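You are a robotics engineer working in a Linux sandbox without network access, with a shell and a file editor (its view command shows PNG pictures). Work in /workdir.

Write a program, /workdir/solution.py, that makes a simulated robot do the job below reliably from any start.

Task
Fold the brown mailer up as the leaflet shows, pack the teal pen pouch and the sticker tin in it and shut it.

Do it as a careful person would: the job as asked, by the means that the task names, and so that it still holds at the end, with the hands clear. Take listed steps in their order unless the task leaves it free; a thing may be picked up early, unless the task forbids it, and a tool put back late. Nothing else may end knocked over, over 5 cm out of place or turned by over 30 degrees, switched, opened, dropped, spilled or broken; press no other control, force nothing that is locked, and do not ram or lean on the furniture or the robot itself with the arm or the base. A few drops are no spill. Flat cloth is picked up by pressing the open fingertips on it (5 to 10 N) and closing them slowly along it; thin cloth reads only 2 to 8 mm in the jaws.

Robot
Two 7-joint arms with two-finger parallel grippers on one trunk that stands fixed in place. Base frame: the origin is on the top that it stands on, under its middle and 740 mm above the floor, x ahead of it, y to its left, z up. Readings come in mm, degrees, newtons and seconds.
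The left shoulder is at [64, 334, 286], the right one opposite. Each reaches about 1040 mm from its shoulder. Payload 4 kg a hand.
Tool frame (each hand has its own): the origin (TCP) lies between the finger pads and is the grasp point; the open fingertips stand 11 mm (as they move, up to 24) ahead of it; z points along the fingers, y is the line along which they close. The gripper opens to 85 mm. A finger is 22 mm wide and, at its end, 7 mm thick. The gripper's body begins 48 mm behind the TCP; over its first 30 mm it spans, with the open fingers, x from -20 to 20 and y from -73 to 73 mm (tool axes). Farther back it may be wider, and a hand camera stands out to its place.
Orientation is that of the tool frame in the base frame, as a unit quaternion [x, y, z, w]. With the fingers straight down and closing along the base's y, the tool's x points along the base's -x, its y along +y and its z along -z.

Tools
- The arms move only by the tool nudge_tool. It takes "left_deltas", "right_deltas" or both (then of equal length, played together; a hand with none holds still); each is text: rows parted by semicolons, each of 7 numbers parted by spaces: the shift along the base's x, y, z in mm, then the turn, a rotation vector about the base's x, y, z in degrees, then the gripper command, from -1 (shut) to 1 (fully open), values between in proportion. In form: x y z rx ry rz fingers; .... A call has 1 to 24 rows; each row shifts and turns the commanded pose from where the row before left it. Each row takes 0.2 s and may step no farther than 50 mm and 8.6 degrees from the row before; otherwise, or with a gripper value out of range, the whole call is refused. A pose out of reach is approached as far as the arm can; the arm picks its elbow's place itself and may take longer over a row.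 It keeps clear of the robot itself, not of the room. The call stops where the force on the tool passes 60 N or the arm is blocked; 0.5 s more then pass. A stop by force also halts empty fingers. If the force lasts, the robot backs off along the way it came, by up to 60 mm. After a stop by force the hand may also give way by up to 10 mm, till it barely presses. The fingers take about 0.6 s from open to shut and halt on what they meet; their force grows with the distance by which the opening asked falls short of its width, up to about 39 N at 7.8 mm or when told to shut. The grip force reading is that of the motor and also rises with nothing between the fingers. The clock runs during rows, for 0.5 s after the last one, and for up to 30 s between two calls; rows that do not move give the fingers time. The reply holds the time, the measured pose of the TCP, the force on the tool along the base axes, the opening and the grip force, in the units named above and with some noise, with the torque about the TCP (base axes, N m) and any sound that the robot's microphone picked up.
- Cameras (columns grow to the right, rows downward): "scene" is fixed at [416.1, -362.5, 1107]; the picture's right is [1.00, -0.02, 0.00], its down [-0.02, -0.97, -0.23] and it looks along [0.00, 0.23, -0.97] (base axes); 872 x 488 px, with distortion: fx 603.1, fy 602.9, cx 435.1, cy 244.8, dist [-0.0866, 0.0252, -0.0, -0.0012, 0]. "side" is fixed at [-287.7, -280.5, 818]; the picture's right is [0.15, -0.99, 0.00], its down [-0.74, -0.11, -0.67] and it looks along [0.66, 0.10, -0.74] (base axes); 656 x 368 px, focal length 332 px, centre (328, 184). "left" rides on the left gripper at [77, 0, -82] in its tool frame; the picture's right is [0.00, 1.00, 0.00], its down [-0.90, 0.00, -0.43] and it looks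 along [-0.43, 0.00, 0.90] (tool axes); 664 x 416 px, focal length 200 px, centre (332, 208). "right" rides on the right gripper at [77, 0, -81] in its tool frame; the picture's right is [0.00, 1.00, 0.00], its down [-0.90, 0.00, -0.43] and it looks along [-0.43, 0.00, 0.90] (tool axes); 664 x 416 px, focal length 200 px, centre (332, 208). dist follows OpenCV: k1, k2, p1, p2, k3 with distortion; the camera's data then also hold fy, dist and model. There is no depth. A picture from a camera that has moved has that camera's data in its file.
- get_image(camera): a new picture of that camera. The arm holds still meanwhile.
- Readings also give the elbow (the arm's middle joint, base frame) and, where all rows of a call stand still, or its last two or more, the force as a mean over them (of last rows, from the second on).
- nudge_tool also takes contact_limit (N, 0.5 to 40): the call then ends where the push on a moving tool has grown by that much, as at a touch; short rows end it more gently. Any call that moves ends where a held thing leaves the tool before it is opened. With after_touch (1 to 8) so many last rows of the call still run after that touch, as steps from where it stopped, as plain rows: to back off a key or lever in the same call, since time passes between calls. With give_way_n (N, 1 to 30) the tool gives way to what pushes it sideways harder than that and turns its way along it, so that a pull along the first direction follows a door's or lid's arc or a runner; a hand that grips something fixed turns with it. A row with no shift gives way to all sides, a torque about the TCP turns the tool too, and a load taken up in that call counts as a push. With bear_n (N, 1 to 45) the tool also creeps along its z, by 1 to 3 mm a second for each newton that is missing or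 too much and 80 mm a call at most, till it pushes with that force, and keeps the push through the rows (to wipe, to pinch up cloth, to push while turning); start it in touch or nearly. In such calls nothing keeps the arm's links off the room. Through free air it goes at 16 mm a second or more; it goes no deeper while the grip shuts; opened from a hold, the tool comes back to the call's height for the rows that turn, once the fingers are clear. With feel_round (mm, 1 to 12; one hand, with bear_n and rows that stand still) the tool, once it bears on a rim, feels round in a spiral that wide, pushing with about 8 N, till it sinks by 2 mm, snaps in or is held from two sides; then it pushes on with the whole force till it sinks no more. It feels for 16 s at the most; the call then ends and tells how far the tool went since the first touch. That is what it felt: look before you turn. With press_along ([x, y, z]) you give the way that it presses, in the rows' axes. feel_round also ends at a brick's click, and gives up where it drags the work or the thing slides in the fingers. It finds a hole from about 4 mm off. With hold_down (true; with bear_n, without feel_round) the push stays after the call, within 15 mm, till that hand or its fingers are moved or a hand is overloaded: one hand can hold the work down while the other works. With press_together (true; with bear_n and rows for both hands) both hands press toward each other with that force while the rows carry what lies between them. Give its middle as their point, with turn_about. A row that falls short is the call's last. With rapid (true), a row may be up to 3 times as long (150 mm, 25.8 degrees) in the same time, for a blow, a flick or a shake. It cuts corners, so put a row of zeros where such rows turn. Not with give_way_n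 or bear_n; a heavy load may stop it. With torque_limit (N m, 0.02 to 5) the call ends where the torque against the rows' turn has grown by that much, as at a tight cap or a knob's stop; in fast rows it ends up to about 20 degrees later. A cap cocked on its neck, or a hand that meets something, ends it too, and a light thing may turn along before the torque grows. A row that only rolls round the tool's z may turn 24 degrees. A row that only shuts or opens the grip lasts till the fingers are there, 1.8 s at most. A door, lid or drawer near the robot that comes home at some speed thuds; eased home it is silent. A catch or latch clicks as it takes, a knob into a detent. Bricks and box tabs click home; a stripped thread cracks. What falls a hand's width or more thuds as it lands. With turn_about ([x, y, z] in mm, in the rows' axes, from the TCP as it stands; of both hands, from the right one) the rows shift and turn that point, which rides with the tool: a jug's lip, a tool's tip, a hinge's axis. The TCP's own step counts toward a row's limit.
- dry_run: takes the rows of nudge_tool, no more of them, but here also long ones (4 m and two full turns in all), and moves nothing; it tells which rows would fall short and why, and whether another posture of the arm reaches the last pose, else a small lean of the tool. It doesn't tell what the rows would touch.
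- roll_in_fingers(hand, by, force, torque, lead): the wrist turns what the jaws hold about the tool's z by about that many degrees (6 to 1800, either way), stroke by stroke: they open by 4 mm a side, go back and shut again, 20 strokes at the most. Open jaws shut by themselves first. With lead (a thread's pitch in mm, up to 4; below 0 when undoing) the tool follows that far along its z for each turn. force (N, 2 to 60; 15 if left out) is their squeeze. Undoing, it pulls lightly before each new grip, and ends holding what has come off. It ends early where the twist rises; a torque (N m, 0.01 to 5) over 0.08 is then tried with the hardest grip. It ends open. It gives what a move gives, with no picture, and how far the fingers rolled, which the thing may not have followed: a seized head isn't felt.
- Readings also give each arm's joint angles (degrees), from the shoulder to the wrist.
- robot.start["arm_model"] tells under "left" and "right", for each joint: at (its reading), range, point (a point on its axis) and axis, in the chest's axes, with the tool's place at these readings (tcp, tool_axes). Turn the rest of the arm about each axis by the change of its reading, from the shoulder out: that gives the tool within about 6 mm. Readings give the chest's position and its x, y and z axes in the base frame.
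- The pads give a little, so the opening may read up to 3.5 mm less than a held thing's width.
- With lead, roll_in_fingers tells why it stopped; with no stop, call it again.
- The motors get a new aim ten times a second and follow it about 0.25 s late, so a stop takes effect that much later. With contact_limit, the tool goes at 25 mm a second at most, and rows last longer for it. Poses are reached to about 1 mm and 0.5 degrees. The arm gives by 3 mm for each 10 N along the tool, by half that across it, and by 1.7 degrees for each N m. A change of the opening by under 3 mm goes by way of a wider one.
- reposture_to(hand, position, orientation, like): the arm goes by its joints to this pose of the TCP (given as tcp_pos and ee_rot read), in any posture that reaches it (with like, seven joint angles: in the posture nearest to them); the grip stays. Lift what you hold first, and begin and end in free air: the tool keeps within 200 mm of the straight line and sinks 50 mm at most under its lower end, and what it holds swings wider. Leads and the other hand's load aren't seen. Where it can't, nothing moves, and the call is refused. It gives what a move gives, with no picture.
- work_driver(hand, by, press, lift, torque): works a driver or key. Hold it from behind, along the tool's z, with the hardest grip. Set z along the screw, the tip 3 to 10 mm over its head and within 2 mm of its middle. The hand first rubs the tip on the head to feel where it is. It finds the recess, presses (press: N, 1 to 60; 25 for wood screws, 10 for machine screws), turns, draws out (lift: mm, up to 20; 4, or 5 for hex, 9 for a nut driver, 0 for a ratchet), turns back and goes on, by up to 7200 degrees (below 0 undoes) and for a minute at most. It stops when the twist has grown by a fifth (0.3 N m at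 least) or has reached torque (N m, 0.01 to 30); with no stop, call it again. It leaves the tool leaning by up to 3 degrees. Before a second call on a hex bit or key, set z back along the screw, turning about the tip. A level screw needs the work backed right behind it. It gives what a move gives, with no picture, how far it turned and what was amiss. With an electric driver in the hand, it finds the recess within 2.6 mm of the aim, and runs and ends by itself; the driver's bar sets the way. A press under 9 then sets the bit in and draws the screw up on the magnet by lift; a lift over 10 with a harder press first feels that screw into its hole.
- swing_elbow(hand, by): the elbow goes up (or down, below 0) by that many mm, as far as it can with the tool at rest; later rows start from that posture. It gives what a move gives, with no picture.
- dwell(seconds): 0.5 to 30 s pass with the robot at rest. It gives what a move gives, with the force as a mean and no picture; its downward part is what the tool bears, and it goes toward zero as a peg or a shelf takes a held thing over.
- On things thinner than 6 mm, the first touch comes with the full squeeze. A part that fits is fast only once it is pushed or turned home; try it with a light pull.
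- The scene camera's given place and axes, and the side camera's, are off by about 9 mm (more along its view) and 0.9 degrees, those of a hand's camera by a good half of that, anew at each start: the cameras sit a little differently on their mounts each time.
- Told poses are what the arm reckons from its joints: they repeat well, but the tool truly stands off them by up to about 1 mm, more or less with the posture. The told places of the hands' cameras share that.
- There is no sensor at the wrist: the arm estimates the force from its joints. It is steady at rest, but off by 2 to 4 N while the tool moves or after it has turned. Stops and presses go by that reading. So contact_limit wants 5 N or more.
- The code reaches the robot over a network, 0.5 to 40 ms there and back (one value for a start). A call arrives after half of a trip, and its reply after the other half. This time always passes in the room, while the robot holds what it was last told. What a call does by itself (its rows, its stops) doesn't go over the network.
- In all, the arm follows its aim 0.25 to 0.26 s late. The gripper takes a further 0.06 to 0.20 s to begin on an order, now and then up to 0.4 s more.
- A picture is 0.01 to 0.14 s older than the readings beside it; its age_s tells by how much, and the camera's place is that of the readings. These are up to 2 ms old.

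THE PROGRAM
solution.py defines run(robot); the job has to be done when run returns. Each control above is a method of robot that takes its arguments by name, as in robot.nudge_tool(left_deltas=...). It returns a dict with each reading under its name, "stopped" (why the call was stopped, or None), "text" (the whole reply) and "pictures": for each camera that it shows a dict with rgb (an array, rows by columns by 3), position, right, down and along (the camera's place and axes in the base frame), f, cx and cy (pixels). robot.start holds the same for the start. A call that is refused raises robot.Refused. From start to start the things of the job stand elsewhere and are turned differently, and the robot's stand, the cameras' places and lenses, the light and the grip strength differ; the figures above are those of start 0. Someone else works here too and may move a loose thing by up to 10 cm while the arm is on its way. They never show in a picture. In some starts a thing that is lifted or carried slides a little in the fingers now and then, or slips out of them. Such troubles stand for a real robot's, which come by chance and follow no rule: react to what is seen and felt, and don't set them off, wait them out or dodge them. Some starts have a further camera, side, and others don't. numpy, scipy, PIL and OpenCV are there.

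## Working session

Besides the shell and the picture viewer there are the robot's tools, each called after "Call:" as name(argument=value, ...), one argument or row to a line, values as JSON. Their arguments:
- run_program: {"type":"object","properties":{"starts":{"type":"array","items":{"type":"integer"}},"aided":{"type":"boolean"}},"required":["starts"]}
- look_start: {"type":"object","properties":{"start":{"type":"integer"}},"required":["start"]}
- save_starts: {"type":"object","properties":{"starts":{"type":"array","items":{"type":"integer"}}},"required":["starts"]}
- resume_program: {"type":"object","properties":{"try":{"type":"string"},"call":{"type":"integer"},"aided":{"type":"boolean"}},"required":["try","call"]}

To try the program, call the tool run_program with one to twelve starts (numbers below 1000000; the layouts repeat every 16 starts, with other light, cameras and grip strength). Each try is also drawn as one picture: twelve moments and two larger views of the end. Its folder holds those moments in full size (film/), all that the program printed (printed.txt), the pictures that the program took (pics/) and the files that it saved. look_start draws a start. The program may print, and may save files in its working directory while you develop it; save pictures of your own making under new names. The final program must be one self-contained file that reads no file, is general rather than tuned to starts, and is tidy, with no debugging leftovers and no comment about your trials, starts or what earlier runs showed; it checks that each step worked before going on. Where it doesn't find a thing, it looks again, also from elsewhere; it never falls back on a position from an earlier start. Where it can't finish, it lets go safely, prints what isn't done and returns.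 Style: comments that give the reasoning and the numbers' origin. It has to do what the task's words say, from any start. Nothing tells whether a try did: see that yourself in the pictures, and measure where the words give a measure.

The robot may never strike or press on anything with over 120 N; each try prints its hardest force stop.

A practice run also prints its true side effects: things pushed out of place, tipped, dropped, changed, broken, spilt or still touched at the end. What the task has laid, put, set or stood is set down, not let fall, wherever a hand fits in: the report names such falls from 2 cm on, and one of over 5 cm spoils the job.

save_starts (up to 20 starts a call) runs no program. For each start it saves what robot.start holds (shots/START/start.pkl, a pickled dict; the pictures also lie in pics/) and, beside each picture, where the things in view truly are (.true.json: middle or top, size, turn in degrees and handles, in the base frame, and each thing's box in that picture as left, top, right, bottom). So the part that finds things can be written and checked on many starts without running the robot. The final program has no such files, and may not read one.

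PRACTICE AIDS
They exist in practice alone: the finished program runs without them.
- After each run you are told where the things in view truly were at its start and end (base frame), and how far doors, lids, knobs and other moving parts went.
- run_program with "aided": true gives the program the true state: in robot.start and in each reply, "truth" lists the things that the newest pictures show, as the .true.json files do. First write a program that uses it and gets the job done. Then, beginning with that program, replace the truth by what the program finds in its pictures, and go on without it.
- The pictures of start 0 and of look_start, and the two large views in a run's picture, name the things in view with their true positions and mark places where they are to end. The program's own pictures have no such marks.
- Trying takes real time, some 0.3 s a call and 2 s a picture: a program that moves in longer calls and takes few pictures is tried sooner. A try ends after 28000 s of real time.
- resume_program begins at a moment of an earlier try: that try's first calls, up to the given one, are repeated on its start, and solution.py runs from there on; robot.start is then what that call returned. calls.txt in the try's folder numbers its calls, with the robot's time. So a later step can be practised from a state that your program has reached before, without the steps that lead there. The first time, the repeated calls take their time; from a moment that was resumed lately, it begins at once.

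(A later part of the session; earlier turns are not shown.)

```bash
cd /workdir && sed -n 1,330p src/70_job.py
```

```text
# ---------------------------------------------------------------------------- the job

# Places where the box may be worked: in reach of both arms, with its lid towards the robot.
PLACES = grid(np.arange(180, 561, 12), np.arange(-300, 301, 20), np.arange(40, 141, 10))
NEAR_BY = grid(np.arange(-8, 9, 4), np.arange(-10, 11, 5), np.arange(-5, 6, 2.5))
SLIDE_COST = 0.25  # what moving the box counts against a strained arm (see `squeeze`)
TRIES = 5
SURE, FAINT = 0.42, 0.28  # scores of `locate`; look-alikes and blind spots reach about 0.25
# Poses from which the hands overlook the table: from its sides, its middle and behind the lid.
OVERVIEWS = [{side: tip(x, side * y, 380, cam=-side * cam) for side in SIDES}
             for x, y, cam in ((380, 260, 0), (420, 90, 0), (240, 140, 135))]


def apart(a, b):
    """How far two places are from each other; a degree moves a box's corner by about 2 mm."""
    return norm((a - b)[..., :2]) + 2 * abs(wrap((a - b)[..., 2]))


def box_holds(folds):
    """Ways to take hold of the box to slide it, each {side: (pose before, pose holding)}."""
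    if folds["front"] > 70:
        grips = [tip(u, -WALL_V, 35, cam=cam, tilt=tilt)
                 for u in (-30, 30) for cam in (0, 180) for tilt in (-20, 0, 20)]
        return [{side: (grip.jaws(34), grip)} for side in SIDES for grip in grips]

    def clamp(spot, out, facing, lean):
        """Shut fingers that press 2.5 mm (5 N) into the edge at `spot`, leaning along it."""
        R = rot(out, lean) @ tool_axes(-Z, facing * out)
        return tuple(Pose(spot + (PAD + gap) * out + (abs(lean) / 20 - 1) * Z, R, 0).drawn(tip_length(0))
                     for gap in (7, -2.5))

    # The flat blank offers nothing to pinch, so two hands clamp it between opposite edges.
    edges = [(vec(u, v, 0), vec(-u, v, 0)) for u, v in ((EAR_END, -80), (EAR_END, 80), (SIDE_END, 0))]
    edges += [(vec(s * u, back, 0), vec(s * u, front, 0))
              for s in SIDES for u, back, front in ((45, 286, -RIM_V), (195, 52.7, -52.7))]
    lying = box_edges(folds)[:, 2] < 4
    edges = [pair for pair in edges if all(lying[norm(EDGE_POINT - spot).argmin()] for spot in pair)]
    return [{side: clamp(a, unit(a - b), facing_a, lean_a),
             -side: clamp(b, unit(b - a), facing_b, lean_b)}
            for a, b in edges for side in SIDES
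            for facing_a, facing_b, lean_a, lean_b in grid(SIDES, SIDES, (-20, 0, 20), (-20, 0, 20))
            if norm(a - b) > 200 or facing_a == facing_b == 1]  # no camera fits between near hands


def grasps(thing, shifts, leans):
    """Grasps across a thing, in its own frame, with the fingertips just clear of the table."""
    return [tip(0, shift, max(5, 2.5 + PAD * abs(sin(lean))), lean=lean, w=thing.width).jaws(0)
            for shift, lean in grid(shifts, leans)]


Transfer = namedtuple("Transfer", "cost side grasp source target")


class Job:
    """Knows where everything is and lends the stages its hands and eyes."""

    def __init__(self, robot):
        self.robot, self.arms = robot, Arms(robot)
        self.mounts, self.colours = Mounts(), {}
        self.room = self.place = None
        self.folds, self.locked = dict(FLAT), set()
        self.things, self.packed = {}, []
        self.todo = list(STAGES)
        self.rehearsals, self.places, self.costs = {}, np.zeros((0, 3)), {}

    # ------------------------------------------------------------------------ looking

    def robot_balls(self):
        return np.vstack([TRUNK, *map(self.arms.balls, SIDES)])

    def views_of(self, pictures, robot_balls, cameras=CAMERAS):
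        views = [View(camera, pictures[camera], robot_balls, self.colours.get(camera))
                 for camera in cameras]
        self.colours.update({view.camera: view.table_colour for view in views})
        self.mounts.apply(views)
        return views

    def look(self, cameras=CAMERAS):
        pictures = {name: self.robot.get_image(camera=name)["pictures"][name] for name in cameras}
        return self.views_of(pictures, self.robot_balls(), cameras)

    def survey(self):
        """Look over the table from high up; the start's pictures fill in what the arms hide."""
        at_start = self.robot_balls()
        self.arms.unfold(OVERVIEWS[0])
        views = self.look() + self.views_of(self.robot.start["pictures"], at_start)
        if self.take_stock(views) < SURE:
            self.arms.move({side: [pose] for side, pose in OVERVIEWS[1].items()})
            if self.take_stock(views + self.look()) < FAINT:
                raise Trouble("the mailer, the pouch and the tin are not all to be seen")

    def take_stock(self, views):
        """Find everything. Returns the worst score."""
        self.mounts = Mounts()
        self.mounts.apply(views)
        place, worst = find_blank(views)
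        self.mounts.aim_scene(views, place)
        self.place, _ = fit_box(views, place, FLAT, (), self.mounts, (8, 6, 4, 3, 2, 1.4, 1, 1))
        self.room = Room(views)
        self.arms.wall_gap = self.room.wall_gap
        return min(worst, *self.find_things(views).values())

    def may_lie(self, thing, points):
        """Where on the table a thing is sought. The pouch's label would pass for the tin."""
        free = (self.room.on_table(points) > 0) & (self.room.gap(points + 10 * Z) > 20)
        if thing is TIN:
            pouch = self.things.get(POUCH, self.place + 90 * Z)
            free &= (abs(local(points, pouch)[..., :2]) > (40, 80)).any(-1)
        return free

    def find_things(self, views):
        """Seek the things that are not yet packed all over the table. Returns their scores."""
        for view in views:
            view.leave_out_walls(self.place, self.folds)
        scores = {}
        for thing in (POUCH, TIN)[len(self.packed):]:
            place, scores[thing] = thing.find(views, partial(self.may_lie, thing))
            if scores[thing] > FAINT:
                self.things[thing] = place
        return scores

    def measure(self, unsure=(), guesses=({},), reach=120):
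        """Update the box's place and creases from new pictures; the best of `guesses` counts.
        It takes less to confirm a place than to believe in a new one."""
        place, folds, share = track_box(
            self.look(), self.place, [{**self.folds, **guess} for guess in guesses],
            crease_limits(self.locked), unsure, reach, self.mounts)
        if share < (0.33 if apart(place, self.place) < 10 else 0.43):
            raise Trouble("the box does not look as it should")
        self.place, self.folds = place, folds

    def ground(self, place):
        """The height at which a thing lies at this place: on the table, or in the box."""
        inside = (abs(local(place, self.place)[:2]) < (EAR_U, WALL_V)).all()
        return inside * (2 * HALF_CARD + sum(thing.height for thing in self.packed))

    def spot(self, thing, side, place):
        """Look for a thing near a place, from the hand above it. Returns whether it is seen."""
        views, ground = self.look([ARM[side]]), self.ground(place)
        if ground:
            sights = [thing.find(views, None, place[:2], 70, ground)]
        else:
            sights = [shape.find(views, partial(self.may_lie, thing), place[:2], 130)
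                      for shape in (thing, thing.on_edge())]
        place, score = max(sights, key=lambda sight: sight[1])
        if score > SURE:
            self.things[thing] = place
        return score > SURE

    def peer(self, thing):
        """Look for a thing from right above the box. Returns whether it is seen. It shows only
        faintly if it leans on a wall, but so does the pouch's label in the middle."""
        side, middle = 1 if self.place[1] > 0 else -1, self.place[:2]
        pose = tip(-side * 60, -10, 120, cam=outward(side), lean=5).at(self.place)
        self.make_way(-side, [pose], 25)
        self.travel(side, pose)
        if self.spot(thing, side, self.place):
            return True
        place, score = thing.find(self.look([ARM[side]]), lambda p: norm(p[..., :2] - middle) > 24,
                                  middle, 80, self.ground(self.place))
        if score > FAINT:
            self.things[thing] = place
        return score > FAINT

    def search(self, thing):
        """Look for a thing all over the table from high up, and failing that in the box."""
        views = []
        for overview in OVERVIEWS:
            self.go(overview)
            views += self.look()
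            score = self.find_things(views)[thing]
            if score > SURE:
                break
        seen = score > FAINT
        if self.locked and (not seen or self.ground(self.things[thing])):
            seen = self.peer(thing)
        if not seen:
            raise Trouble(f"the {thing.name} is nowhere to be seen")

    # ------------------------------------------------------------------------ getting about

    def clutter(self, but=None):
        """Balls that cover the box and the things on the table."""
        edges = placed(box_edges(self.folds)[::2], self.place)
        balls = [np.c_[edges, np.full(len(edges), 4)]]
        for thing, place in self.things.items():
            if thing is not but:
                balls.append(np.c_[placed(thing.balls()[:, :3], place), thing.balls()[:, 3]])
        return np.vstack(balls)

    def travel(self, side, goal, held=None, grasp=None):
        """Take a hand through free air to a pose in the base frame."""
        def go_to(pose, berth=0):
            others = np.vstack([self.clutter(held), self.arms.balls(-side) + (0, 0, 0, berth)])
            _, way = self.room.route(side, self.arms.aim[side], pose, others, load)
            try:
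                self.arms.move({side: way})
            except Trouble as trouble:
                if "would meet" not in str(trouble) or berth >= 40:
                    raise
                go_to(pose, berth + 20)  # the robot keeps its arms farther apart than planned

        self.arms.sync(side)
        load = None
        if held:
            load = np.c_[(held.balls()[:, :3] - grasp.p) @ grasp.R, held.balls()[:, 3]]
        elif self.arms.twisted(side):
            spot = self.roomy_spot(side, 390, self.arms.balls(-side), 200)
            go_to(spot)
            self.arms.untwist(side, spot)
        go_to(goal)
        self.arms.place_elbow(side)

    def roomy_spot(self, side, height, balls, wanted):
        """An easy pose near by, at which an arm is `wanted` clear of these balls if it can be."""
        def cost(pose):
            (centres, radii), arm = hand_shape(pose), arm_balls(side, pose)
            return (self.room.strain(side, centres, radii)
                    + 3 * squeeze(least_gap(arm[:, :3], arm[:, 3], balls), wanted)
                    + 3 * squeeze(least_gap(arm[:, :3], arm[:, 3], self.arms.balls(-side)), 25)
                    + norm(centres - hand_shape(self.arms.aim[side])[0]).max() / 1000)

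        return min((tip(*SHOULDER[side][:2] + far * vec(cos(a), sin(a)), height, cam=a, w=40)
                    for far, a in grid((340, 420), side * np.arange(-45, 121, 15))), key=cost)

    def make_way(self, side, poses, wanted):
        """Move an arm aside unless it is `wanted` clear of the other one at all these poses."""
        needed, arm = np.vstack([arm_balls(-side, pose) for pose in poses]), self.arms.balls(side)
        if least_gap(arm[:, :3], arm[:, 3], needed) < wanted:
            self.travel(side, self.roomy_spot(side, 260, needed, 60))

    def go(self, goals):
        """Take one or both hands to poses in the base frame, the one with the easier way first."""
        def effort(side):
            others = np.vstack([self.clutter(), self.arms.balls(-side)])
            return self.room.route(side, self.arms.aim[side], goals[side], others)[0]

        order = list(goals)
        if len(order) == 2:
            cost, first = min((effort(side), side) for side in SIDES)
            order = first, -first
            self.make_way(-first, [goals[first]], 5 if cost < 10 else np.inf)  # free ways cost 1 to 5
        for side in order:
            self.travel(side, goals[side])

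    # ------------------------------------------------------------------------ for the stages

    def reach(self, poses, guesses=({},)):
        self.go({side: pose.at(self.place) for side, pose in poses.items()})
        self.confirm(guesses)

    def confirm(self, guesses=({},)):
        """Look at the box again, since it may have been moved while the hands were under way."""
        before = self.place
        self.measure(guesses=guesses)
        if apart(self.place, before) > 20:
            raise Trouble("the box is not where it was")

    def move(self, paths, step=40, turn=8):
        self.arms.move({side: [pose.at(self.place) for pose in poses] for side, poses in paths.items()},
                       step, turn)

    def press(self, side, pose, depth):
        """Come down on `pose` and aim `depth` below it; the arm presses with about 3 N a mm."""
        height = max(12, self.arms.aim[side].p[2] - pose.p[2])
        self.move({side: [pose.raised(height), pose.raised(12)]})
        self.move({side: [pose.raised(-depth)]}, step=4)

    def pinch(self, poses, opening):
        self.move({side: [pose.jaws(opening)] for side, pose in poses.items()})
        self.move({side: [pose.jaws(0)] for side, pose in poses.items()})
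        if not all(map(self.pinches, poses)):
            raise Trouble("the fingers missed the card")

    def pinches(self, side):
        """Whether the fingers are shut on card: one layer reads 3 mm, a rolled side 10."""
        return 1.2 < self.arms.read(side, "width") < 13

    def let_go(self, sides, distance=70):
        self.arms.sync(*sides)
        opened = {side: self.arms.aim[side].jaws(min(85, self.arms.pose(side).w + 24)) for side in sides}
        self.arms.move({side: [pose] for side, pose in opened.items()})
        self.arms.move({side: [pose.drawn(distance)] for side, pose in opened.items()})

    def release(self):
        """After trouble: set down what is carried and let go, as far as the arms can."""
        for side in filter(self.arms.holds, SIDES):
            self.arms.touch_down(side)
        with suppress(Trouble):
            self.let_go(SIDES)

    def wait(self, seconds):
        self.arms.wait(seconds)

    def listen(self):
        """The number of clicks heard since the last time."""
        clicks, self.arms.clicks = self.arms.clicks, 0
        return clicks

    def overhangs(self, pose):
        return self.room.on_table(pose.at(self.place).p) < -30

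    def expect(self, folds):
        self.folds.update(folds)

    # ------------------------------------------------------------------------ pouch and tin

    def best_transfer(self, thing, start, options, targets, penalty=0):
        """The easiest way to take a thing to one of the targets by one of the grasps `options`."""
        sources = start + grid([0], [0], np.arange(0, 360, thing.symmetry))
        clutter = self.clutter(thing)
        clutter = clutter[clutter[:, 2] > 5]
        found = []
        for grasp in options:
            centres, radii = hand_shape(grasp.jaws(thing.width + 24).raised(self.ground(start)))
            crowding = squeeze(least_gap(placed(centres, sources), radii, clutter), 15)
            awkward = (1 + grasp.R[2, 2]) + abs(grasp.p[1]) / 200
            for side in SIDES:
                across = max(0, -side * sources[0, 1]) / 1500
                take = self.room.strain(side, placed(centres, sources), radii) + crowding + across
                put = self.room.strain_at(side, grasp.raised(self.ground(targets[0])), targets) + penalty
                found.append(Transfer(take.min() + put.min() + awkward, side, grasp,
                                      sources[take.argmin()], targets[put.argmin()]))
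        return min(found, key=lambda transfer: transfer.cost)

    def pick(self, thing, side, grasp, source):
        """Take hold of a thing. Someone may move it while the hand is on its way, so the hand
        looks twice as it comes down, and feels whether a finger lands on it."""
        def look_again():
            seen = boxed or self.spot(thing, side, source)
```

```bash
cd /workdir && sed -n 330,640p src/70_job.py
```

```text
            seen = boxed or self.spot(thing, side, source)
            now = thing.turned_like(self.things[thing], source)
            if apart(now, source) > 25:
                raise Trouble("it has been moved")
            return seen, now

        boxed = self.ground(source) > 0
        grasp = grasp.raised(self.ground(source) - 3 * boxed)  # it may have slid off the pouch
        opened = grasp.jaws(thing.width + 24)
        self.travel(side, opened.raised(75).at(source))
        seen, place = look_again()
        if not seen:
            raise Trouble("it is not where it was")
        self.arms.move({side: [opened.raised(75).at(place), opened.raised(25).at(place)]}, step=20)
        look_again()
        force = self.arms.read(side, "wrist_force")[2]
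        self.arms.move({side: [opened.at(place)]}, step=7)
        if self.arms.read(side, "wrist_force")[2] > force + 5:
            raise Trouble("a finger came down on it")
        self.arms.move({side: [grasp.at(place)]})
        if abs(self.arms.read(side, "width") - thing.height) < 5:
            self.topple(thing, side, grasp, place)
            raise Trouble("it stood on its edge")
        self.arms.move({side: [grasp.raised(70 if boxed else 15).at(place)]}, step=8)
        if abs(self.arms.read(side, "width") - thing.width) > 5:
            raise Trouble("it does not sit well in the fingers")

    def topple(self, thing, side, grasp, place):
        """Lay a thing flat that stands on its edge between the fingers: one of them pushes it
        over, away from the table's edge."""
        wide = grasp.jaws(85).raised(24).at(place)
        shift = max(wide.R[:, 1], -wide.R[:, 1], key=lambda way: self.room.on_table(wide.p + way))
        self.arms.move({side: [wide.raised(-24)]})
        self.arms.move({side: [wide, wide._replace(p=wide.p + 58 * shift)]}, step=6)
        self.things[thing] = place + 37 * shift

    def put(self, thing, side, grasp, target):
        """Over the box the hand keeps to the front, away from the lid, until it is nearly in.
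        It opens with its tips 19 over the table: any deeper, its knuckles wedge between the walls.
        On the table it feels its way down, since the thing may hang tilted in the fingers."""
        def check_grip():
            if not self.arms.holds(side):
                raise Trouble("it slipped out of the fingers")

        boxed = self.ground(target) > 0
        aside = boxed * 25 * rot(Z, self.place[2])[:, 1]
        down = grasp.raised(boxed * max(self.ground(target), 13.5) - 0.5).at(target)
        self.travel(side, grasp.raised(88 if boxed else 20).at(target - aside), thing, grasp)
        check_grip()
        if boxed:
            self.confirm()
            way = [grasp.raised(70).at(target - 0.6 * aside), grasp.raised(45).at(target), down]
            self.arms.move({side: way}, step=8)
        else:
            self.arms.touch_down(side, down.p[2])
        check_grip()
        self.things[thing] = target
        opened = grasp.jaws(thing.width + 5)
        self.arms.move({side: [self.arms.aim[side].jaws(opened.w)]})
        self.arms.move({side: [opened.raised(75).at(target), opened.raised(95).at(target - aside)]},
                       step=15)

    def transfer(self, thing, how):
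        """One attempt to move a thing; a look afterwards tells where it really is."""
        _, side, grasp, source, target = how
        above = [grasp.jaws(70).raised(70).at(place) for place in np.linspace(source, target, 5)]
        self.make_way(-side, above + [grasp.at(source), grasp.at(target)], 25)
        try:
            self.pick(thing, side, grasp, source)
            self.put(thing, side, grasp, target)
        except Trouble as trouble:
            print(f"{thing.name}: {trouble}")
            if self.arms.holds(side):
                self.put(thing, side, grasp, source)
            else:
                self.let_go([side])
        if not self.spot(thing, side, self.things[thing]):
            self.search(thing)

    def best_parking(self, thing, *keep_clear):
        """Like `best_transfer`, to a handy spot on the table that is clear of these balls."""
        spots = grid(np.arange(150, 700, 35), np.arange(-750, 751, 35), np.arange(0, 360, 30))
        spots = spots[self.room.on_table(spots) > 50]
        others = np.vstack([*keep_clear, self.clutter(thing)])
        centres, radius = placed(thing.balls()[:, :3], spots), thing.width / 2
        gap = np.min([(norm(centres[..., :2] - ball[:2]) - ball[3]).min(-1) for ball in others], 0)
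        handy = np.min([self.room.strain_at(side, tip(0, 0, 8, cam=cam, w=70), spots)
                        for side in SIDES for cam in (90, -90)], 0)
        penalty = (3 * squeeze(gap - radius - 10, 30) + 2 * handy
                   + squeeze(self.room.gap(centres).min(-1) - radius, 40)
                   + squeeze(self.room.on_table(centres).min(-1) - radius, 40)
                   + norm((spots - self.things[thing])[:, :2]) / 1000)
        best = np.argsort(penalty)[:600]
        room = (thing.length - thing.width) * 0.42
        options = grasps(thing, np.unique([-room, 0, room]), range(-45, 31, 15))
        return self.best_transfer(thing, self.things[thing], options, spots[best], penalty[best])

    def make_room(self, thing):
        """Slide the box away from a thing that has come to lie too near it to be gripped."""
        distance = norm((self.places - self.things[thing])[:, :2])
        near = norm((self.place - self.things[thing])[:2]) < 280
        if self.locked and near and self.best_parking(thing).cost > 1:
            cost = (self.costs[self.todo[0], self.todo[0].sides[0]] + 3 * squeeze(distance - 200, 150)
                    + apart(self.places, self.place) / 300)
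            self.slide(self.places[cost.argmin()])

    def centre_pouch(self):
        """Beside a wall the pouch cannot be gripped. So two fingertips draw it to the middle of
        the box, or push it in by its end if they find it propped on the rim. The other hand pins
        the box by the top of a side, or it would slide along."""
        u, v, turn = local(self.things[POUCH], self.place) - self.place[2] * Z
        s, finger = 1 if u > 0 else -1, partial(tip, lean=max(0, v / 2))
        pin = tip(-s * EAR_U, -20, 66, lean=8, tilt=-s * 25)
        above = finger(u, np.clip(v, -28, 28), 115, cam=turn % 180 - 180, w=40)
        self.reach({s: above, -s: pin.raised(50)})
        self.arms.touch_down(s)
        depth = above.p[2] - self.arms.aim[s].p[2] + 4
        if depth > 65:
            way = [above.raised(-depth), finger(0, 0, 115 - depth, w=40)]
        else:
            beyond = max(placed([95 * Y, -95 * Y], (u, v, turn)), key=norm)[:2]
            way = [above, finger(*beyond, 115), finger(*beyond, 69), finger(s * 70, 0, 69)]
        self.press(-s, pin, 6)
        self.move({s: way}, step=6, turn=4)
        self.move({s: [way[-1].raised(85)], -s: [pin.raised(50)]})
        self.peer(POUCH)

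    def pack(self, thing, turns):
        """Set a thing down in the middle of the box, by way of a handier spot if that helps. It
        lies well if it leaves 10 mm along the walls for the wings and the tuck flap. If it has
        slipped and lies askew in the box, the pouch is drawn straight and the tin taken out."""
        options = grasps(thing, [0], thing.leans)
        for _ in range(2 * TRIES):
            start = self.things[thing]
            rim = local(placed(thing.outline(0, 0), start), self.place)
            if (abs(rim[:, :2]) < (78, 45)).all():
                self.packed.append(thing)
                del self.things[thing]
                return
            if not self.ground(start):
                self.make_room(thing)
                targets = placed([2 * Y], self.place) + grid([0], [0], self.place[2] + vec(*turns))
                how = self.best_transfer(thing, start, options, targets)
                if how.cost > 0.7:
                    first = self.best_parking(thing)
                    if self.best_transfer(thing, first.target, options, targets).cost < how.cost - 0.3:
                        how = first
                self.transfer(thing, how)
            elif thing is POUCH:
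                self.centre_pouch()
            else:
                self.transfer(thing, self.best_parking(thing))
            self.measure()

    # ------------------------------------------------------------------------ the box's place

    def rehearse(self):
        """Run each stage dry, from the creases that are folded whichever hand has led before,
        and rate the places for it; more finely where there is little room."""
        def rate(places):
            self.places = np.vstack([self.places, places])
            for key, rehearsal in self.rehearsals.items():
                self.costs[key] = np.r_[self.costs.get(key, []), rehearsal.cost(self.room, places)]

        folds = FLAT
        for stage in STAGES:
            for side in stage.sides:
                self.rehearsals[stage, side] = Rehearsal(stage, side, folds)
            folds = {name: min(self.rehearsals[stage, side].folds[name] for side in stage.sides)
                     for name in NAMES}
        rate(PLACES)
        for stage in STAGES:
            cost = np.min([self.costs[stage, side] for side in stage.sides], 0)
            if cost.min() > 0.3:
                rate(np.vstack([place + NEAR_BY for place in self.places[np.argsort(cost)[:6]]]))

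    def plan(self):
        """The leading hand and the place for each stage still to do, with the least strain and
        the least sliding in all. The box's present place is the last candidate."""
        costs = [np.array([np.r_[self.costs[stage, side],
                                 self.rehearsals[stage, side].cost(self.room, self.place[None])]
                           for side in stage.sides]) for stage in self.todo]
        # Only places that are among the best for some run of stages are worth comparing.
        sums = np.cumsum([0 * costs[0][0]] + [cost.min(0) for cost in costs], 0)
        worthy = np.unique([np.r_[np.argsort(sums[last] - sums[first])[:30], len(self.places)]
                            for last in range(len(sums)) for first in range(last)])
        places = np.vstack([self.places, self.place])[worthy]
        distance = apart(places[:, None], places)
        choices, ahead = [], 0
        for stage, cost in zip(self.todo[::-1], costs[::-1]):
            slide = 1e6 if stage is STAGES[-1] else SLIDE_COST  # a half shut box offers no hold
            per_mm = 1 / 800 if stage is STAGES[0] else 1 / 2000  # and the flat blank a poor one
            total = slide * (distance > 0) + per_mm * distance + cost[:, worthy].min(0) + ahead
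            choices.insert(0, total.argmin(1))
            ahead = total.min(1)
        plan, here = [], -1
        for stage, cost, choice in zip(self.todo, costs, choices):
            here = choice[here]
            plan.append((stage, stage.sides[cost[:, worthy[here]].argmin()], places[here]))
        return plan

    def best_hold(self, path):
        """The hold that takes the box farthest along a path with the least strain, and how far.
        Holds beside or behind the trunk are avoided: the way there is narrow."""
        found, progress = [], np.linspace(0, 1, len(path))
        for hold in box_holds(self.folds):
            holding = {side: pose for side, (_, pose) in hold.items()}
            cost = sum(np.max([self.room.strain_at(side, pose.raised(z), path) for z in (0, 80)], 0)
                       + squeeze(placed([pose.p], path)[:, 0, 0], 200)
                       for side, pose in holding.items())
            if len(hold) == 2:
                cost += crossing(holding, path)
            worth = progress + 0.3 * (progress == 1) - np.maximum.accumulate(cost)
            worth[progress < 0.3] = -np.inf
            found.append((worth.max(), hold, path[:worth.argmax() + 1]))
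        return max(found, key=lambda option: option[0])[1:]

    def slide(self, goal):
        """Slide the box to a place, taking a new hold whenever the last one runs out of room."""
        for _ in range(6):
            if apart(self.place, goal) < 8:
                return
            card = thinned(box_edges(self.folds))
            hold, path = self.best_hold(self.room.slide_path(card, self.place, goal))
            ready, holding = ({side: poses[k] for side, poses in hold.items()} for k in (0, 1))
            for idle in set(SIDES) - set(hold):
                self.make_way(idle, [ready[-idle].at(place) for place in (path[0], *path[::-3])], 25)
            self.reach({side: pose.raised(70) for side, pose in ready.items()})
            self.move({side: [pose.raised(70), pose.raised(10), pose] for side, pose in ready.items()})
            self.move({side: [pose] for side, pose in holding.items()}, step=3)
            self.arms.move({side: [pose.at(place) for place in path[1:]]
                            for side, pose in holding.items()})
            self.place = path[-1]
            self.move({side: [pose] for side, pose in ready.items()}, step=5)
            self.move({side: [pose.raised(90)] for side, pose in ready.items()})
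            self.measure()
        raise Trouble("the box does not slide to its place")

    def prepare(self):
        """Clear the room that the work will take and slide the box to the next stage's place.
        Returns the hand that leads in that stage."""
        plan = self.plan()
        _, side, goal = plan[0]
        if self.folds["floor"] > 8:  # tipped up, the box offers no hold
            goal = self.place
        card = thinned(box_edges(self.folds))
        path = self.room.slide_path(card, self.place, goal) if apart(self.place, goal) >= 8 else []
        swept = [np.c_[placed(card, place), np.full(len(card), 30)] for place in path[1::3]]
        for stage, lead, place in plan:
            balls = self.rehearsals[stage, lead].footprint()
            swept.append(np.c_[placed(balls[:, :3], place), balls[:, 3]])
        swept = np.unique(np.round(np.vstack(swept) / (8, 8, 1000, 8)) * 8, axis=0)
        for _ in range(2 * TRIES):
            in_way = [thing for thing, place in self.things.items()
                      if not (self.locked and self.ground(place))
                      and least_gap(placed(thing.balls()[:, :3], place), thing.width / 2, swept) < 8]
            if not in_way:
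                self.slide(goal)
                return side
            self.make_room(in_way[0])
            self.transfer(in_way[0], self.best_parking(in_way[0], swept))
        raise Trouble("there is no room for the work")

    def recover(self, stage, overview):
        """Let go, step back and see what state the box is in and where the things are."""
        self.release()
        self.go(overview)
        tips = (0, 20, 42) if stage.work is raise_back_wall and not self.locked else ()
        guesses = [{}] + [{"floor": angle, "back": angle} for angle in tips]
        if stage.work in (raise_back_wall, fold_other_side):
            guesses += [{**guess, **state} for guess in guesses
                        for side in set(SIDES) - self.locked for state in side_states(side)]
        self.measure(stage.creases, guesses, 160)
        self.find_things(self.look())

    def perform(self, stage):
        shaken = False
        for attempt in range(TRIES):
            try:
                if shaken:
                    self.recover(stage, OVERVIEWS[1 - attempt % 2])
                    shaken = False
                if not stage.done(self, stage):
                    stage.work(self, self.prepare())
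                    self.measure(stage.creases)
                if stage.done(self, stage):
                    return
            except (Trouble, self.robot.Refused) as trouble:
                print(f"{stage.name}: {trouble}")
                shaken = True
        raise Trouble(f"could not {stage.name}")

    def work(self):
        self.survey()
        self.rehearse()
        while self.todo:
            self.perform(self.todo[0])
            self.todo.pop(0)


def run(robot):
    job = Job(robot)
    try:
        job.work()
    except (Trouble, robot.Refused) as trouble:
        print(f"Stopped: {trouble}. Not done: {', '.join(stage.name for stage in job.todo)}.")
        with suppress(robot.Refused):
            job.release()
```

```bash
cd /workdir && cat h_aided.py h_resume.py; cat runs/077_start718/printed.txt; cut -c1-260 runs/077_start718/calls.txt | sed -n 25,110p
```

```text
import sys,pickle,time,traceback
sys.path.insert(0,'/workdir')
np.set_printoptions(precision=1,suppress=True,linewidth=190)
TN={'front':'front wall','back':'back wall','lid':'lid','tuck':'tuck flap'}
for s_,n_ in ((1,'right'),(-1,'left')):
    for a_,b_ in {'front ear':'front ear','back ear':'back ear','wing':'lid wing','outer':'outer wall','top':'wall top','inner':'inner wall'}.items(): TN[a_,s_]=n_+' '+b_
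REF={'back wall':(0,56.6),'front wall':(0,-56.6),'left outer wall':(-98.3,0),'right outer wall':(98.3,0)}
def short(n): return n if isinstance(n,str) else ''.join(w[0] for w in n[0].split())+'+-'[n[1]<0]
def true_place(T):
    t=T['brown mailer']
    A=np.array([(0,0)]+[REF[k] for k in REF if k in T])@[1,1j]; B=np.array([t['centre'][:2]]+[T[k]['pivot'][:2] for k in REF if k in T])@[1,1j]
    r=((B-B.mean())*np.conj(A-A.mean())).sum()+3300*np.exp(1j*np.radians(t['yaw'])); r/=abs(r); c=B.mean()-r*A.mean(); return np.array([c.real,c.imag,np.degrees(np.angle(r))])
class Spy:
    "logs calls and collects truth"
    def __init__(s,robot): s.r=robot; s.start=robot.start; s.Refused=robot.Refused; s.T={}; s.n=0; s.f=open('log.txt','w'); s.g=open('joints.txt','w'); s.job=None; s.pics={}; SPY.append(s)
    def __getattr__(s,name):
        def call(**kw):
            r=getattr(s.r,name)(**kw); s.n+=1
            if name=='get_image':
                for t in r.get('truth',[]): s.T[t['name'].replace('brown mailer ','')]=t
                p=dict(r['pictures'][kw['camera']]); p['rgb']=cv2.imencode('.png',p['rgb'],[cv2.IMWRITE_PNG_COMPRESSION,1])[1]; s.pics[kw['camera']]=p
            else:
                fr=[f for f in traceback.extract_stack()[:-1] if f.name not in('move','send','work','run','call','wait')and 'solution' in f.filename]
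                line='%d %.0fs %s'%(s.n,r['clock'],'>'.join(f.name for f in fr[-2:])+(' '+name if name!='nudge_tool' else ''))
                pl=s.job.place if s.job.place is not None else np.zeros(3)
                for sd,h in ARM.items():
                    R=Rotation.from_quat(r[h+'_ee_rot']).as_matrix(); p=np.array(r[h+'_tcp_pos'])+R[:,2]*tip_length(min(85,r[h+'_width']))
                    line+=' %s%s[%.0f %.0f %.0f] F[%.0f %.0f %.0f] w%.0f'%(h[0],'*' if h+'_deltas' in kw else '',*local(p,pl),*(np.array(r[h+'_wrist_force'])@rot(Z,pl[2])),r[h+'_width'])
                print(s.n,fr[-1].name if fr else '-',*[x for h in ARM.values() for k in ('tcp_pos','ee_rot','elbow','joint angles') for x in r[h+'_'+k]],file=s.g,flush=True)
                for k,v in r.items():
                    if v and not(k in('text','clock','truth','pictures') or k.startswith(('left_','right_','chest')) or 'joints allow' in k or 'so far' in k): line+=' | %s: %s'%(k[:40],str(v)[:110])
                s.log(line)
            return r
        return call
    def log(s,*a): print(*a,file=s.f,flush=True)
class Dev(Job):
    looks=0
    def look(self,cameras=CAMERAS):
        self.robot.T={}; views=Job.look(self,cameras); self.looks+=1
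        rec=dict(pictures=dict(self.robot.pics),reply={k:v for k,v in self.arms.reply.items() if k not in('pictures','truth')},T=self.robot.T,place=self.place,folds=dict(self.folds),errors=self.mounts.errors,colours=self.colours,n=self.robot.n,
                 by='>'.join(f.name for f in traceback.extract_stack()[-4:-1]),stage=self.todo[0].name if self.todo else 'end')
        pickle.dump(rec,open('look%02d.pkl'%self.looks,'wb')); return views
    def measure(self,*a,**k):
        before=self.place
        try: Job.measure(self,*a,**k)
        finally:
            T=self.robot.T; tf={k:T[n]['now'] for k,n in TN.items() if n in T}; last=getattr(self,'last',FLAT); self.last={**last,**tf}; t=T.get('brown mailer')
            self.robot.log('LOOK',self.looks,self.place.round().astype(int),'moved %.0f'%apart(self.place,before),*(['err',self.place-true_place(T)]+['tilt',t['tilt'],t['centre'][2]]*(t['tilt']>0 or t['centre'][2]>2) if t else []),
              ' '.join('%s=%.0f(%.0f)'%(short(k),tf[k],self.folds[k]) for k in tf if abs(tf[k]-last[k])>2.5 or abs(tf[k]-self.folds[k])>8) if T else ' '.join('%s=(%.0f)'%(short(k),self.folds[k]) for k in (a[0] if a else ())))
    def sight(self,thing,how,*a):
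        place=self.things[thing]; got=how(self,thing,*a); t=self.robot.T.get({POUCH:'teal pen pouch',TIN:'sticker tin'}[thing]); p=self.things[thing]
        if not got or norm((p-place)[:2])>8 or t and (t['tilt']>2 or norm(p[:2]-t['centre'][:2])>6): self.robot.log('SIGHT',self.looks,thing.name,got,'expected',place,'seen',p,'true',t and (t['centre'],t['yaw'],t['tilt']))
        return got
    def spot(self,thing,*a): return self.sight(thing,Job.spot,*a)
    def search(self,thing): return self.sight(thing,Job.search)
    def find_things(self,views):
        s=Job.find_things(self,views); self.robot.log('FIND',*['%s %.2f %s'%(t.name,v,self.things.get(t)) for t,v in s.items()]); return s
    def take_stock(self,views):
        s=Job.take_stock(self,views); self.robot.log('STOCK %.2f'%s,self.place,*self.things.values()); return s
    def prepare(self):
        st=self.todo[0]; self.robot.log('=====',st.name); self.tries=getattr(self,'tries',[])+[st.name]
        if self.tries.count(st.name)>3: raise SystemError('third try')
        pickle.dump((self.robot.n,{k:v for k,v in vars(self).items() if k in('colours','place','folds')},vars(self.room),vars(self.mounts),{t.name:p for t,p in self.things.items()},[t.name for t in self.packed],len(self.todo)),open('state%03d.pkl'%self.robot.n,'wb'))
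        return Job.prepare(self)
    def plan(self):
        p=Job.plan(self); self.robot.log('PLAN',' '.join('%+d'%s+(str(q.astype(int)) if i==0 or apart(q,p[i-1][2])>0 else '') for i,(_,s,q) in enumerate(p))); return p
    def transfer(self,thing,h):
        self.robot.log('TRANSFER',thing.name[-5:],'%.1f'%h.cost,h.side,'y%.0f lean%.0f'%(h.grasp.p[1],atan2(h.grasp.R[1,2],-h.grasp.R[2,2])),h.source.astype(int),h.target.astype(int)); return Job.transfer(self,thing,h)
import builtins
SPY=[]
def print(*a,**k):
    if SPY and not k and sys._getframe(1).f_code.co_name in('transfer','perform','roll_side'): SPY[0].log('TROUBLE',*a); a=(SPY[0].n,str(a[0])[:110])
    builtins.print(*a,**k)
def run(robot):
    spy=Spy(robot); job=spy.job=Dev(spy)
    try: job.work(); print('DONE',job.arms.reply['clock'])
    except Exception as e: print('FAIL',job.todo[0].name,spy.n,repr(e)); spy.log(traceback.format_exc())


import glob,os
def restore(robot,run,call):
    "a Dev job in the state of an earlier try"
    robot.start.setdefault('arm_model',pickle.load(open('/workdir/shots/0/start.pkl','rb'))['arm_model'])
    spy=Spy(robot); spy.n=call; job=spy.job=Dev(spy); d='/workdir/runs/'+run
    f=[f for f in sorted(glob.glob(d+'/state*.pkl')) if int(f[-7:-4])<=call][-1]
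    n,vs,room,mounts,things,packed,left=pickle.load(open(f,'rb'))
    vars(job).update(vs); job.room=Room.__new__(Room); vars(job.room).update(room); vars(job.mounts).update(mounts)
    job.arms.wall_gap=job.room.wall_gap
    by={t.name:t for t in (POUCH,TIN)}; job.things={by[k]:v for k,v in things.items()}; job.packed=[by[k] for k in packed]; job.todo=STAGES[len(STAGES)-left:]
    job.locked={s for s in SIDES if job.folds['inner',s]==90}
    for s in SIDES:
        if job.arms.read(s,'width')<13: job.arms.aim[s]=job.arms.aim[s].jaws(0)
    return job
def show(job,*names,cams=('scene',),save=None,tag='',adopt=False):
    "print true creases"
    spy=job.robot; spy.T={}
    for c in cams:
        r=spy.get_image(camera=c)
        if save is not None: cv2.imwrite('x%s_%s.png'%(save,c),r['pictures'][c]['rgb'][...,::-1])
    T=spy.T
    if adopt:
        job.place=true_place(T); job.folds.update({k:T[n]['now'] for k,n in TN.items() if n in T})
    print(spy.n,tag,' '.join('%s=%s'%(short(k),'%.0f'%T[TN[k]]['now'] if TN[k] in T else '?') for k in names),open('log.txt').read().strip().split('\n')[-1].split(' ',3)[-1][:150])
def verbose(job,names,cams):
    "print the true creases after every move"
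    move=job.move
    def m(*a,**k): move(*a,**k); show(job,*names,cams=cams)
    job.move=m
def at(robot,RUN,CALL):
    job=restore(robot,RUN,CALL)
    import pickle
    L=[pickle.load(open(f,'rb')) for f in sorted(glob.glob('/workdir/runs/%s/look*.pkl'%RUN))]
    job.place=[l for l in L if l['n']>CALL][0]['place']
    return job
def fresh(robot,layout,left,things,packed):
    "a Dev job with a finished open box, from the truth"
    robot.start.setdefault('arm_model',pickle.load(open('/workdir/shots/0/start.pkl','rb'))['arm_model'])
    spy=Spy(robot); job=spy.job=Dev(spy); job.room=Room.__new__(Room); vars(job.room).update(vars(pickle.load(open('/workdir/rooms2.pkl','rb'))[layout][0])); job.arms.wall_gap=job.room.wall_gap
    for c in CAMERAS: spy.get_image(camera=c)
    job.place=true_place(spy.T); job.folds.update(front=88,back=87); job.locked={1,-1}; job.todo=STAGES[len(STAGES)-left:]
    for s in SIDES: job.folds.update(dict.fromkeys(side_creases(s),90))
    job.things,job.packed=things,packed
    return job
def finish(job,left):
    job.rehearse()
    try:
        while job.todo and len(job.todo)>left: job.perform(job.todo[0]); job.todo.pop(0)
        print('DONE')
    except Exception as e: print('FAIL',job.todo[0].name,repr(e)); job.robot.log(traceback.format_exc())
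fold the front wall: stopped in row 2 (right hand): the arm was blocked (upper arm on something outside); the commanded pose is now the measured one
fold the front wall: stopped in row 2 (right hand): the arm was blocked (upper arm on something outside); the commanded pose is now the measured one
fold the front wall: stopped in row 2 (right hand): the arm was blocked (upper arm on something outside); the commanded pose is now the measured one
fold the front wall: right hand out of reach, approached as far as the arm can: row 1 (row 1: joint 6, 7 at its end (1 is at the shoulder); short by 21.0 mm and 7.0 degrees)
fold the front wall: right hand out of reach, approached as far as the arm can: row 1 (row 1: joint 6, 7 at its end (1 is at the shoulder); short by 18.0 mm and 6.0 degrees)
Stopped: could not fold the front wall. Not done: fold the front wall, fold the left back ear, fold the right back ear, fold the front ears, raise the back wall, fold the left side, fold the right side, pack the pen pouch, pack the sticker tin, crease the tuck flap, fold the wings in, shut the lid.
25 71.5 s reposture_to
26 72.6 s reposture_to
27 73.8 s reposture_to
28 74.9 s reposture_to
29 76.0 s reposture_to
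30 77.2 s reposture_to
31 78.5 s nudge_tool
32 79.6 s nudge_tool
33 81.7 s nudge_tool
34 81.8 s get_image
35 90.5 s nudge_tool
36 99.8 s nudge_tool
37 102.7 s nudge_tool
38 102.8 s get_image
39 102.8 s get_image
40 102.8 s get_image
41 104.5 s nudge_tool
42 105.8 s nudge_tool
43 106.9 s reposture_to
44 107.7 s reposture_to
45 108.6 s reposture_to
46 109.4 s reposture_to
47 110.3 s reposture_to
48 111.1 s reposture_to
49 111.9 s reposture_to
50 115.0 s nudge_tool
51 115.9 s reposture_to
52 116.8 s reposture_to
53 117.7 s reposture_to
54 118.5 s reposture_to
55 119.4 s reposture_to
56 120.3 s nudge_tool
57 121.2 s reposture_to
58 122.2 s nudge_tool
59 123.0 s reposture_to
60 124.1 s nudge_tool
61 124.9 s reposture_to
62 126.0 s nudge_tool
63 132.9 s nudge_tool
64 136.5 s reposture_to
65 138.6 s reposture_to
66 140.4 s reposture_to
67 142.3 s reposture_to
68 143.6 s reposture_to
69 144.6 s reposture_to
70 145.5 s reposture_to
71 146.5 s reposture_to
72 147.5 s reposture_to
73 148.3 s nudge_tool
74 149.2 s reposture_to
75 150.2 s reposture_to
76 151.1 s reposture_to
77 152.0 s reposture_to
78 153.1 s reposture_to
79 153.8 s reposture_to
80 154.9 s nudge_tool
81 155.7 s reposture_to
82 157.5 s nudge_tool
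83 160.1 s nudge_tool
84 161.3 s reposture_to
85 162.3 s nudge_tool
86 163.2 s reposture_to
87 164.4 s nudge_tool
88 165.2 s nudge_tool
89 169.4 s nudge_tool
90 172.3 s reposture_to
91 174.1 s reposture_to
92 176.1 s reposture_to
93 177.3 s reposture_to
94 178.3 s reposture_to
95 179.3 s reposture_to
96 180.4 s reposture_to
97 181.4 s reposture_to
98 183.2 s reposture_to
99 184.5 s reposture_to
100 185.5 s reposture_to
101 186.6 s reposture_to
102 188.4 s reposture_to
103 189.4 s nudge_tool
104 191.5 s reposture_to
105 193.4 s reposture_to
106 194.6 s reposture_to
107 195.6 s reposture_to
108 196.6 s reposture_to
109 197.6 s reposture_to
110 198.6 s reposture_to
```

```bash
cd /workdir && cat fake.py fk smoke.py; ls runs/077_start718 runs/077_start718/pics | head -70; cat runs/077_start718/pics/*_right.json | head -30
```

```text
"kinematic fake robot: checks the logic of the planner offline"
from data import *
from sol import *
import sol,time,sys
def parts(room,sd,pose):
    log=[]; sq=sol.squeeze; sol.squeeze=lambda m,w:(log.append((m,sq(m,w))),sq(m,w))[1]; room.strain(sd,*hand_shape(pose)); sol.squeeze=sq
    return ' '.join('%s%.0f'%(n,m) for n,(m,c) in zip('near far bend straight roll trunk other gap elbow'.split(),log) if c>.2)
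import kin
LIM=np.array(kin.M['left']['range'])*.97
def follow(sd,q,pose):
    k=kin.K[ARM[sd]]
    for part in (.25,.33,.5,1,1):
        t,S,P,A=k.fk(q); e=np.r_[(pose.p-t)/300,Rotation.from_matrix(pose.R@S.T).as_rotvec()]; J=np.r_[np.cross(A,t-P).T/300,A.T]
        for _ in range(3):
            n=q+part*np.degrees(J.T@np.linalg.solve(J@J.T+(1e-5 if _==0 else 3e-3)*np.eye(6),e)); out=(n<LIM[:,0])|(n>LIM[:,1]); out[[3,5,6]]=False
            if not out.any(): break
            J=J*~out
        q=n
    return q
def elbow_of(sd,q): return kin.K[ARM[sd]].fk(q)[2][3]
def swing(sd,q,pose,by):
    k=kin.K[ARM[sd]]; z0=elbow_of(sd,q)[2]
    for _ in range(80):
        t,S,P,A=k.fk(q); n=np.linalg.svd(np.r_[np.cross(A,t-P).T/300,A.T])[2][-1]
        c=max((q+2*n,q-2*n),key=lambda c:elbow_of(sd,c)[2])
        if elbow_of(sd,c)[2]<=P[3][2]+.01 or P[3][2]>z0+by: break
        q=follow(sd,c,pose)
    return q
REC=[]
class Fake:
    Refused=KeyError; least=3
    def swing_elbow(s,hand,by):
        sd=1 if hand=='left' else -1; s.q[sd]=swing(sd,s.q[sd],s.P[sd],by); s.swings+=1; return s.reply()
    def reposture_to(s,hand,position,orientation,like):
        sd=1 if hand=='left' else -1
        if like[1]!=10:
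            s.swings+=1; s.t+=1; d=norm(kin.K[hand].fk((s.q[sd]+like)/2)[0]-s.P[sd].p); s.q[sd]=follow(sd,np.array(like),s.P[sd]); import traceback; k='swing '+[f.name for f in traceback.extract_stack()[:-3] if f.name not in('move','mind_elbows')][-1]; s.worst[k]=s.worst.get(k,0)+1; s.worst['dev']=max(s.worst.get('dev',0),round(d,1)); return s.reply()
        s.q[sd]=swing(sd,kin.K[hand].best(hand,s.P[sd].p,s.P[sd].R)[0],s.P[sd],500); print(' REPOSTURE',sd,end=''); return s.reply()
    def __init__(s):
        s.P={sd:tip(380,sd*260,390,cam=0,w=85) for sd in SIDES}; s.swings=0; s.q={sd:swing(sd,kin.K[h].best(h,s.P[sd].p,s.P[sd].R)[0],s.P[sd],500) for sd,h in ARM.items()}; s.t=0; s.job=None; s.start=s.reply(); s.worst={}; s.why={}
    def reply(s):
        r=dict(stopped=None,clock=s.t,heard='click',arm_model=kin.M,**{'chest position':[0,0,285.8]})
        for sd,h in ARM.items():
            p=s.P[sd]; r.update({h+'_tcp_pos':p.p,h+'_ee_rot':Rotation.from_matrix(p.R).as_quat(),h+'_width':max(p.w,s.least),h+'_elbow':elbow_of(sd,s.q[sd]),h+'_wrist_force':0*Z,h+'_joint angles':s.q[sd]})
        return r
    def dwell(s,seconds): s.t+=seconds; return s.reply()
    def nudge_tool(s,**kw):
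        import traceback; who='>'.join([f.name for f in traceback.extract_stack()[:-1] if f.name not in('move','send','work','go','<module>')][-3:])
        rows={sd:[list(map(float,l.split())) for l in kw[h+'_deltas'].split(';')] for sd,h in ARM.items() if h+'_deltas' in kw}
        for rr in zip(*rows.values()):
            for sd,r in zip(rows,rr):
                r=np.array(r); assert norm(r[:3])<=50 and norm(r[3:6])<=8.6; p=s.P[sd]; s.P[sd]=Pose(p.p+r[:3],rot(r[3:6],norm(r[3:6]))@p.R,(r[6]+1)*42.5)
                s.q[sd]=follow(sd,s.q[sd],s.P[sd]); el=elbow_of(sd,s.q[sd]); g=s.job.room.wall_gap(el); REC.append((sd,who,s.P[sd],el,s.q[sd],g))
                if abs(s.q[sd][[0,2,4]]).max()>150 or abs(s.q[sd][2])>80: s.worst['ROLL '+who]=round(abs(s.q[sd][1])); s.why['ROLL '+who]=(sd,s.q[sd][[0,2,4]].astype(int).tolist())
                m=kin.K[ARM[sd]].margin(s.q[sd])
                if m<min(-4,s.worst.get('LIMIT '+who,0)): s.worst['LIMIT '+who]=round(m); s.why['LIMIT '+who]=(sd,s.q[sd].astype(int).tolist())
                if g<min(100,s.worst.get('WALL '+who,999)): s.worst['WALL '+who]=round(g); s.why['WALL '+who]=(sd,round(s.job.room.wall_gap(upright_elbow(sd,s.P[sd].drawn(HAND).p))))
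                if 'go_to' in who:
                    g=least_gap(*hand_shape(s.P[sd]),Job.clutter(types.SimpleNamespace(folds=s.job.folds,place=s.job.place,things={})))
                    if g<min(0,s.worst.get('BOX '+who,0)): s.worst['BOX '+who]=round(g); s.why['BOX '+who]=(sd,s.job.todo[0].name,local(s.P[sd].p,s.job.place).astype(int).tolist())
                st=s.job.room.strain(sd,*hand_shape(s.P[sd]))
                if st>max(.7,s.worst.get('strain '+who,0)): s.worst['strain '+who]=round(st,1); s.why['strain '+who]=(sd,s.P[sd].p.astype(int).tolist(),parts(s.job.room,sd,s.P[sd]))
            a,b=(arm_balls(sd,s.P[sd]) for sd in SIDES); g=least_gap(a[:,:3],a[:,3],b); s.t+=.2
            if g<0: s.worst['gap '+who]=min(round(g),s.worst.get('gap '+who,0))
        s.t+=.5; return s.reply()
class J(Job):
    def survey(s): pass
    def measure(s,unsure=(),guesses=({},),reach=0): s.folds.update(guesses[0])
    def spot(s,*a): return True
    def look(s): pass
    def listen(s): return 2
    def transfer(s,thing,h):
        print('  T',thing.name[-5:],'%.1f'%h.cost,h.side,'y%.0f lean%.0f'%(h.grasp.p[1],atan2(h.grasp.R[1,2],-h.grasp.R[2,2])),h.source.astype(int),h.target.astype(int),end=''); s.robot.least=thing.width; Job.transfer(s,thing,h); s.robot.least=3
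    def best_hold(s,path): hold,path=Job.best_hold(s,path); print('  S',len(s.todo),*['%+d%s>%s'%(k,*[v[1].at(p).p[:2].astype(int) for p in path[[0,-1]]]) for k,v in hold.items() if len(hold)>1],path[-1].astype(int),end=''); return hold,path
R=pickle.load(open('rooms2.pkl','rb'))
for n in map(int,sys.argv[1:]):
    import copy; i=n%16; rng=np.random.default_rng(n); R=pickle.load(open('rooms2.pkl','rb'))
    if n>15: r=R[i][0]; r.edges=[(o,l+rng.uniform(-4,4),w) for o,l,w in r.edges]; r.leaflet=r.leaflet+rng.uniform(-1,1,3)*(8,8,2)
    if n==414: vars(r).update(pickle.load(open('runs/060_start414/state006.pkl','rb'))[2])
    t=time.time(); f=Fake(); j=f.job=J(f); T=truth(i); j.room=R[i][0]; j.arms.wall_gap=j.room.wall_gap; j.place=T['box']; j.things={POUCH:T['pouch'],TIN:T['tin']}; print('==',n,end='')
    try: j.work()
    except Trouble as e: print('TROUBLE',e)
    pickle.dump(REC,open('/tmp/rec%d.pkl'%n,'wb')); REC.clear()
    print('\n   %.0fs sim, %.0fs cpu, %d swings'%(f.t,time.time()-t,f.swings),{k:(float(v),*f.why.get(k,())) for k,v in f.worst.items() if not -4<v<0})
#!/bin/bash
# fk A B : offline planner on two lists of layouts
(python3 fake.py $1 > /tmp/f1 & python3 fake.py $2 > /tmp/f2; wait; cat /tmp/f1 /tmp/f2 | sed 's/  */ /g; s/\[ /[/g; s/ T [a-z ]* \([0-9.]*\)[^]]*][^]]*]/ T\1/g; s/[+-]1\[[^]]*]>\[[^]]*] //g' | tr -d '\n' | sed 's/==/\n/g' | sed "s/ S [0-9]* \[[^]]*]/ S/g; s/'swing \([a-z_]*\)': (\([0-9]*\).0,)/\1 \2/g; s/s sim, [0-9]*s cpu, [0-9]* swings//"); echo
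"replays saved pictures through the Job's seeing code"
from data import *
import solution as S,types,os
os.chdir('/tmp')
def robot(run,st,k):
    L=load_look(run,st,k); pics={c:{**L['pictures'][c],'rgb':v.rgb} for c,v in zip(S.CAMERAS,L['views'])}; rep={**L['reply'],'pictures':pics,'stopped':None,**MODEL}
    f=lambda **k:rep
    return L,types.SimpleNamespace(start=rep,Refused=KeyError,get_image=f,nudge_tool=f,reposture_to=f,swing_elbow=f,dwell=f)
L,r=robot('036',12,1); spy=S.Spy(r); j=spy.job=S.Dev(spy); j.survey(); print(j.place,*j.things.values())
j.search(S.TIN); j.recover(S.STAGES[4],S.OVERVIEWS[0]); print(j.place,*j.things.values(),{short(k):round(v) for k,v in j.folds.items() if abs(v)>4})
L,spy.r=robot('036',12,39); j.place=L['place']; j.folds=L['folds']; j.arms.reply=L['reply']
for t in (S.POUCH,S.TIN):
    j.things[t]=j.place+[50,50,0]; print(j.spot(t,1,j.place),j.things[t]-j.place); j.things[t]=j.place+[0,0,90]; j.pack(t,(90,)); print(j.packed[-1].name)
runs/077_start718:
calls.txt
film
film.png
pics
printed.txt
solution.py

runs/077_start718/pics:
000_left.json
000_left.png
000_right.json
000_right.png
000_scene.json
000_scene.png
000_side.json
000_side.png
005_scene.json
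005_scene.png
006_left.json
006_left.png
007_right.json
007_right.png
020_left.json
020_left.png
022_left.json
022_left.png
042_left.json
042_left.png
048_scene.json
048_scene.png
049_left.json
049_left.png
050_right.json
050_right.png
{"position": [299.2, 15.0, 411.6], "right": [-0.0007, 1.0, -0.0001], "down": [0.9005, 0.0007, 0.4347], "along": [0.4347, 0.0003, -0.9005], "f": 200.3, "cx": 332.0, "cy": 208.0, "age_s": 0.05}{"position": [457.0, -259.6, 485.7], "right": [-0.0002, -1.0, -0.0019], "down": [-0.9041, -0.0006, 0.4274], "along": [-0.4274, 0.0019, -0.9041], "f": 200.3, "cx": 332.0, "cy": 208.0, "age_s": 0.025}{"position": [172.2, -112.1, 170.4], "right": [-0.5912, 0.7281, 0.3468], "down": [0.795, 0.4539, 0.4025], "along": [0.1356, 0.5137, -0.8472], "f": 200.3, "cx": 332.0, "cy": 208.0, "age_s": 0.046}
```

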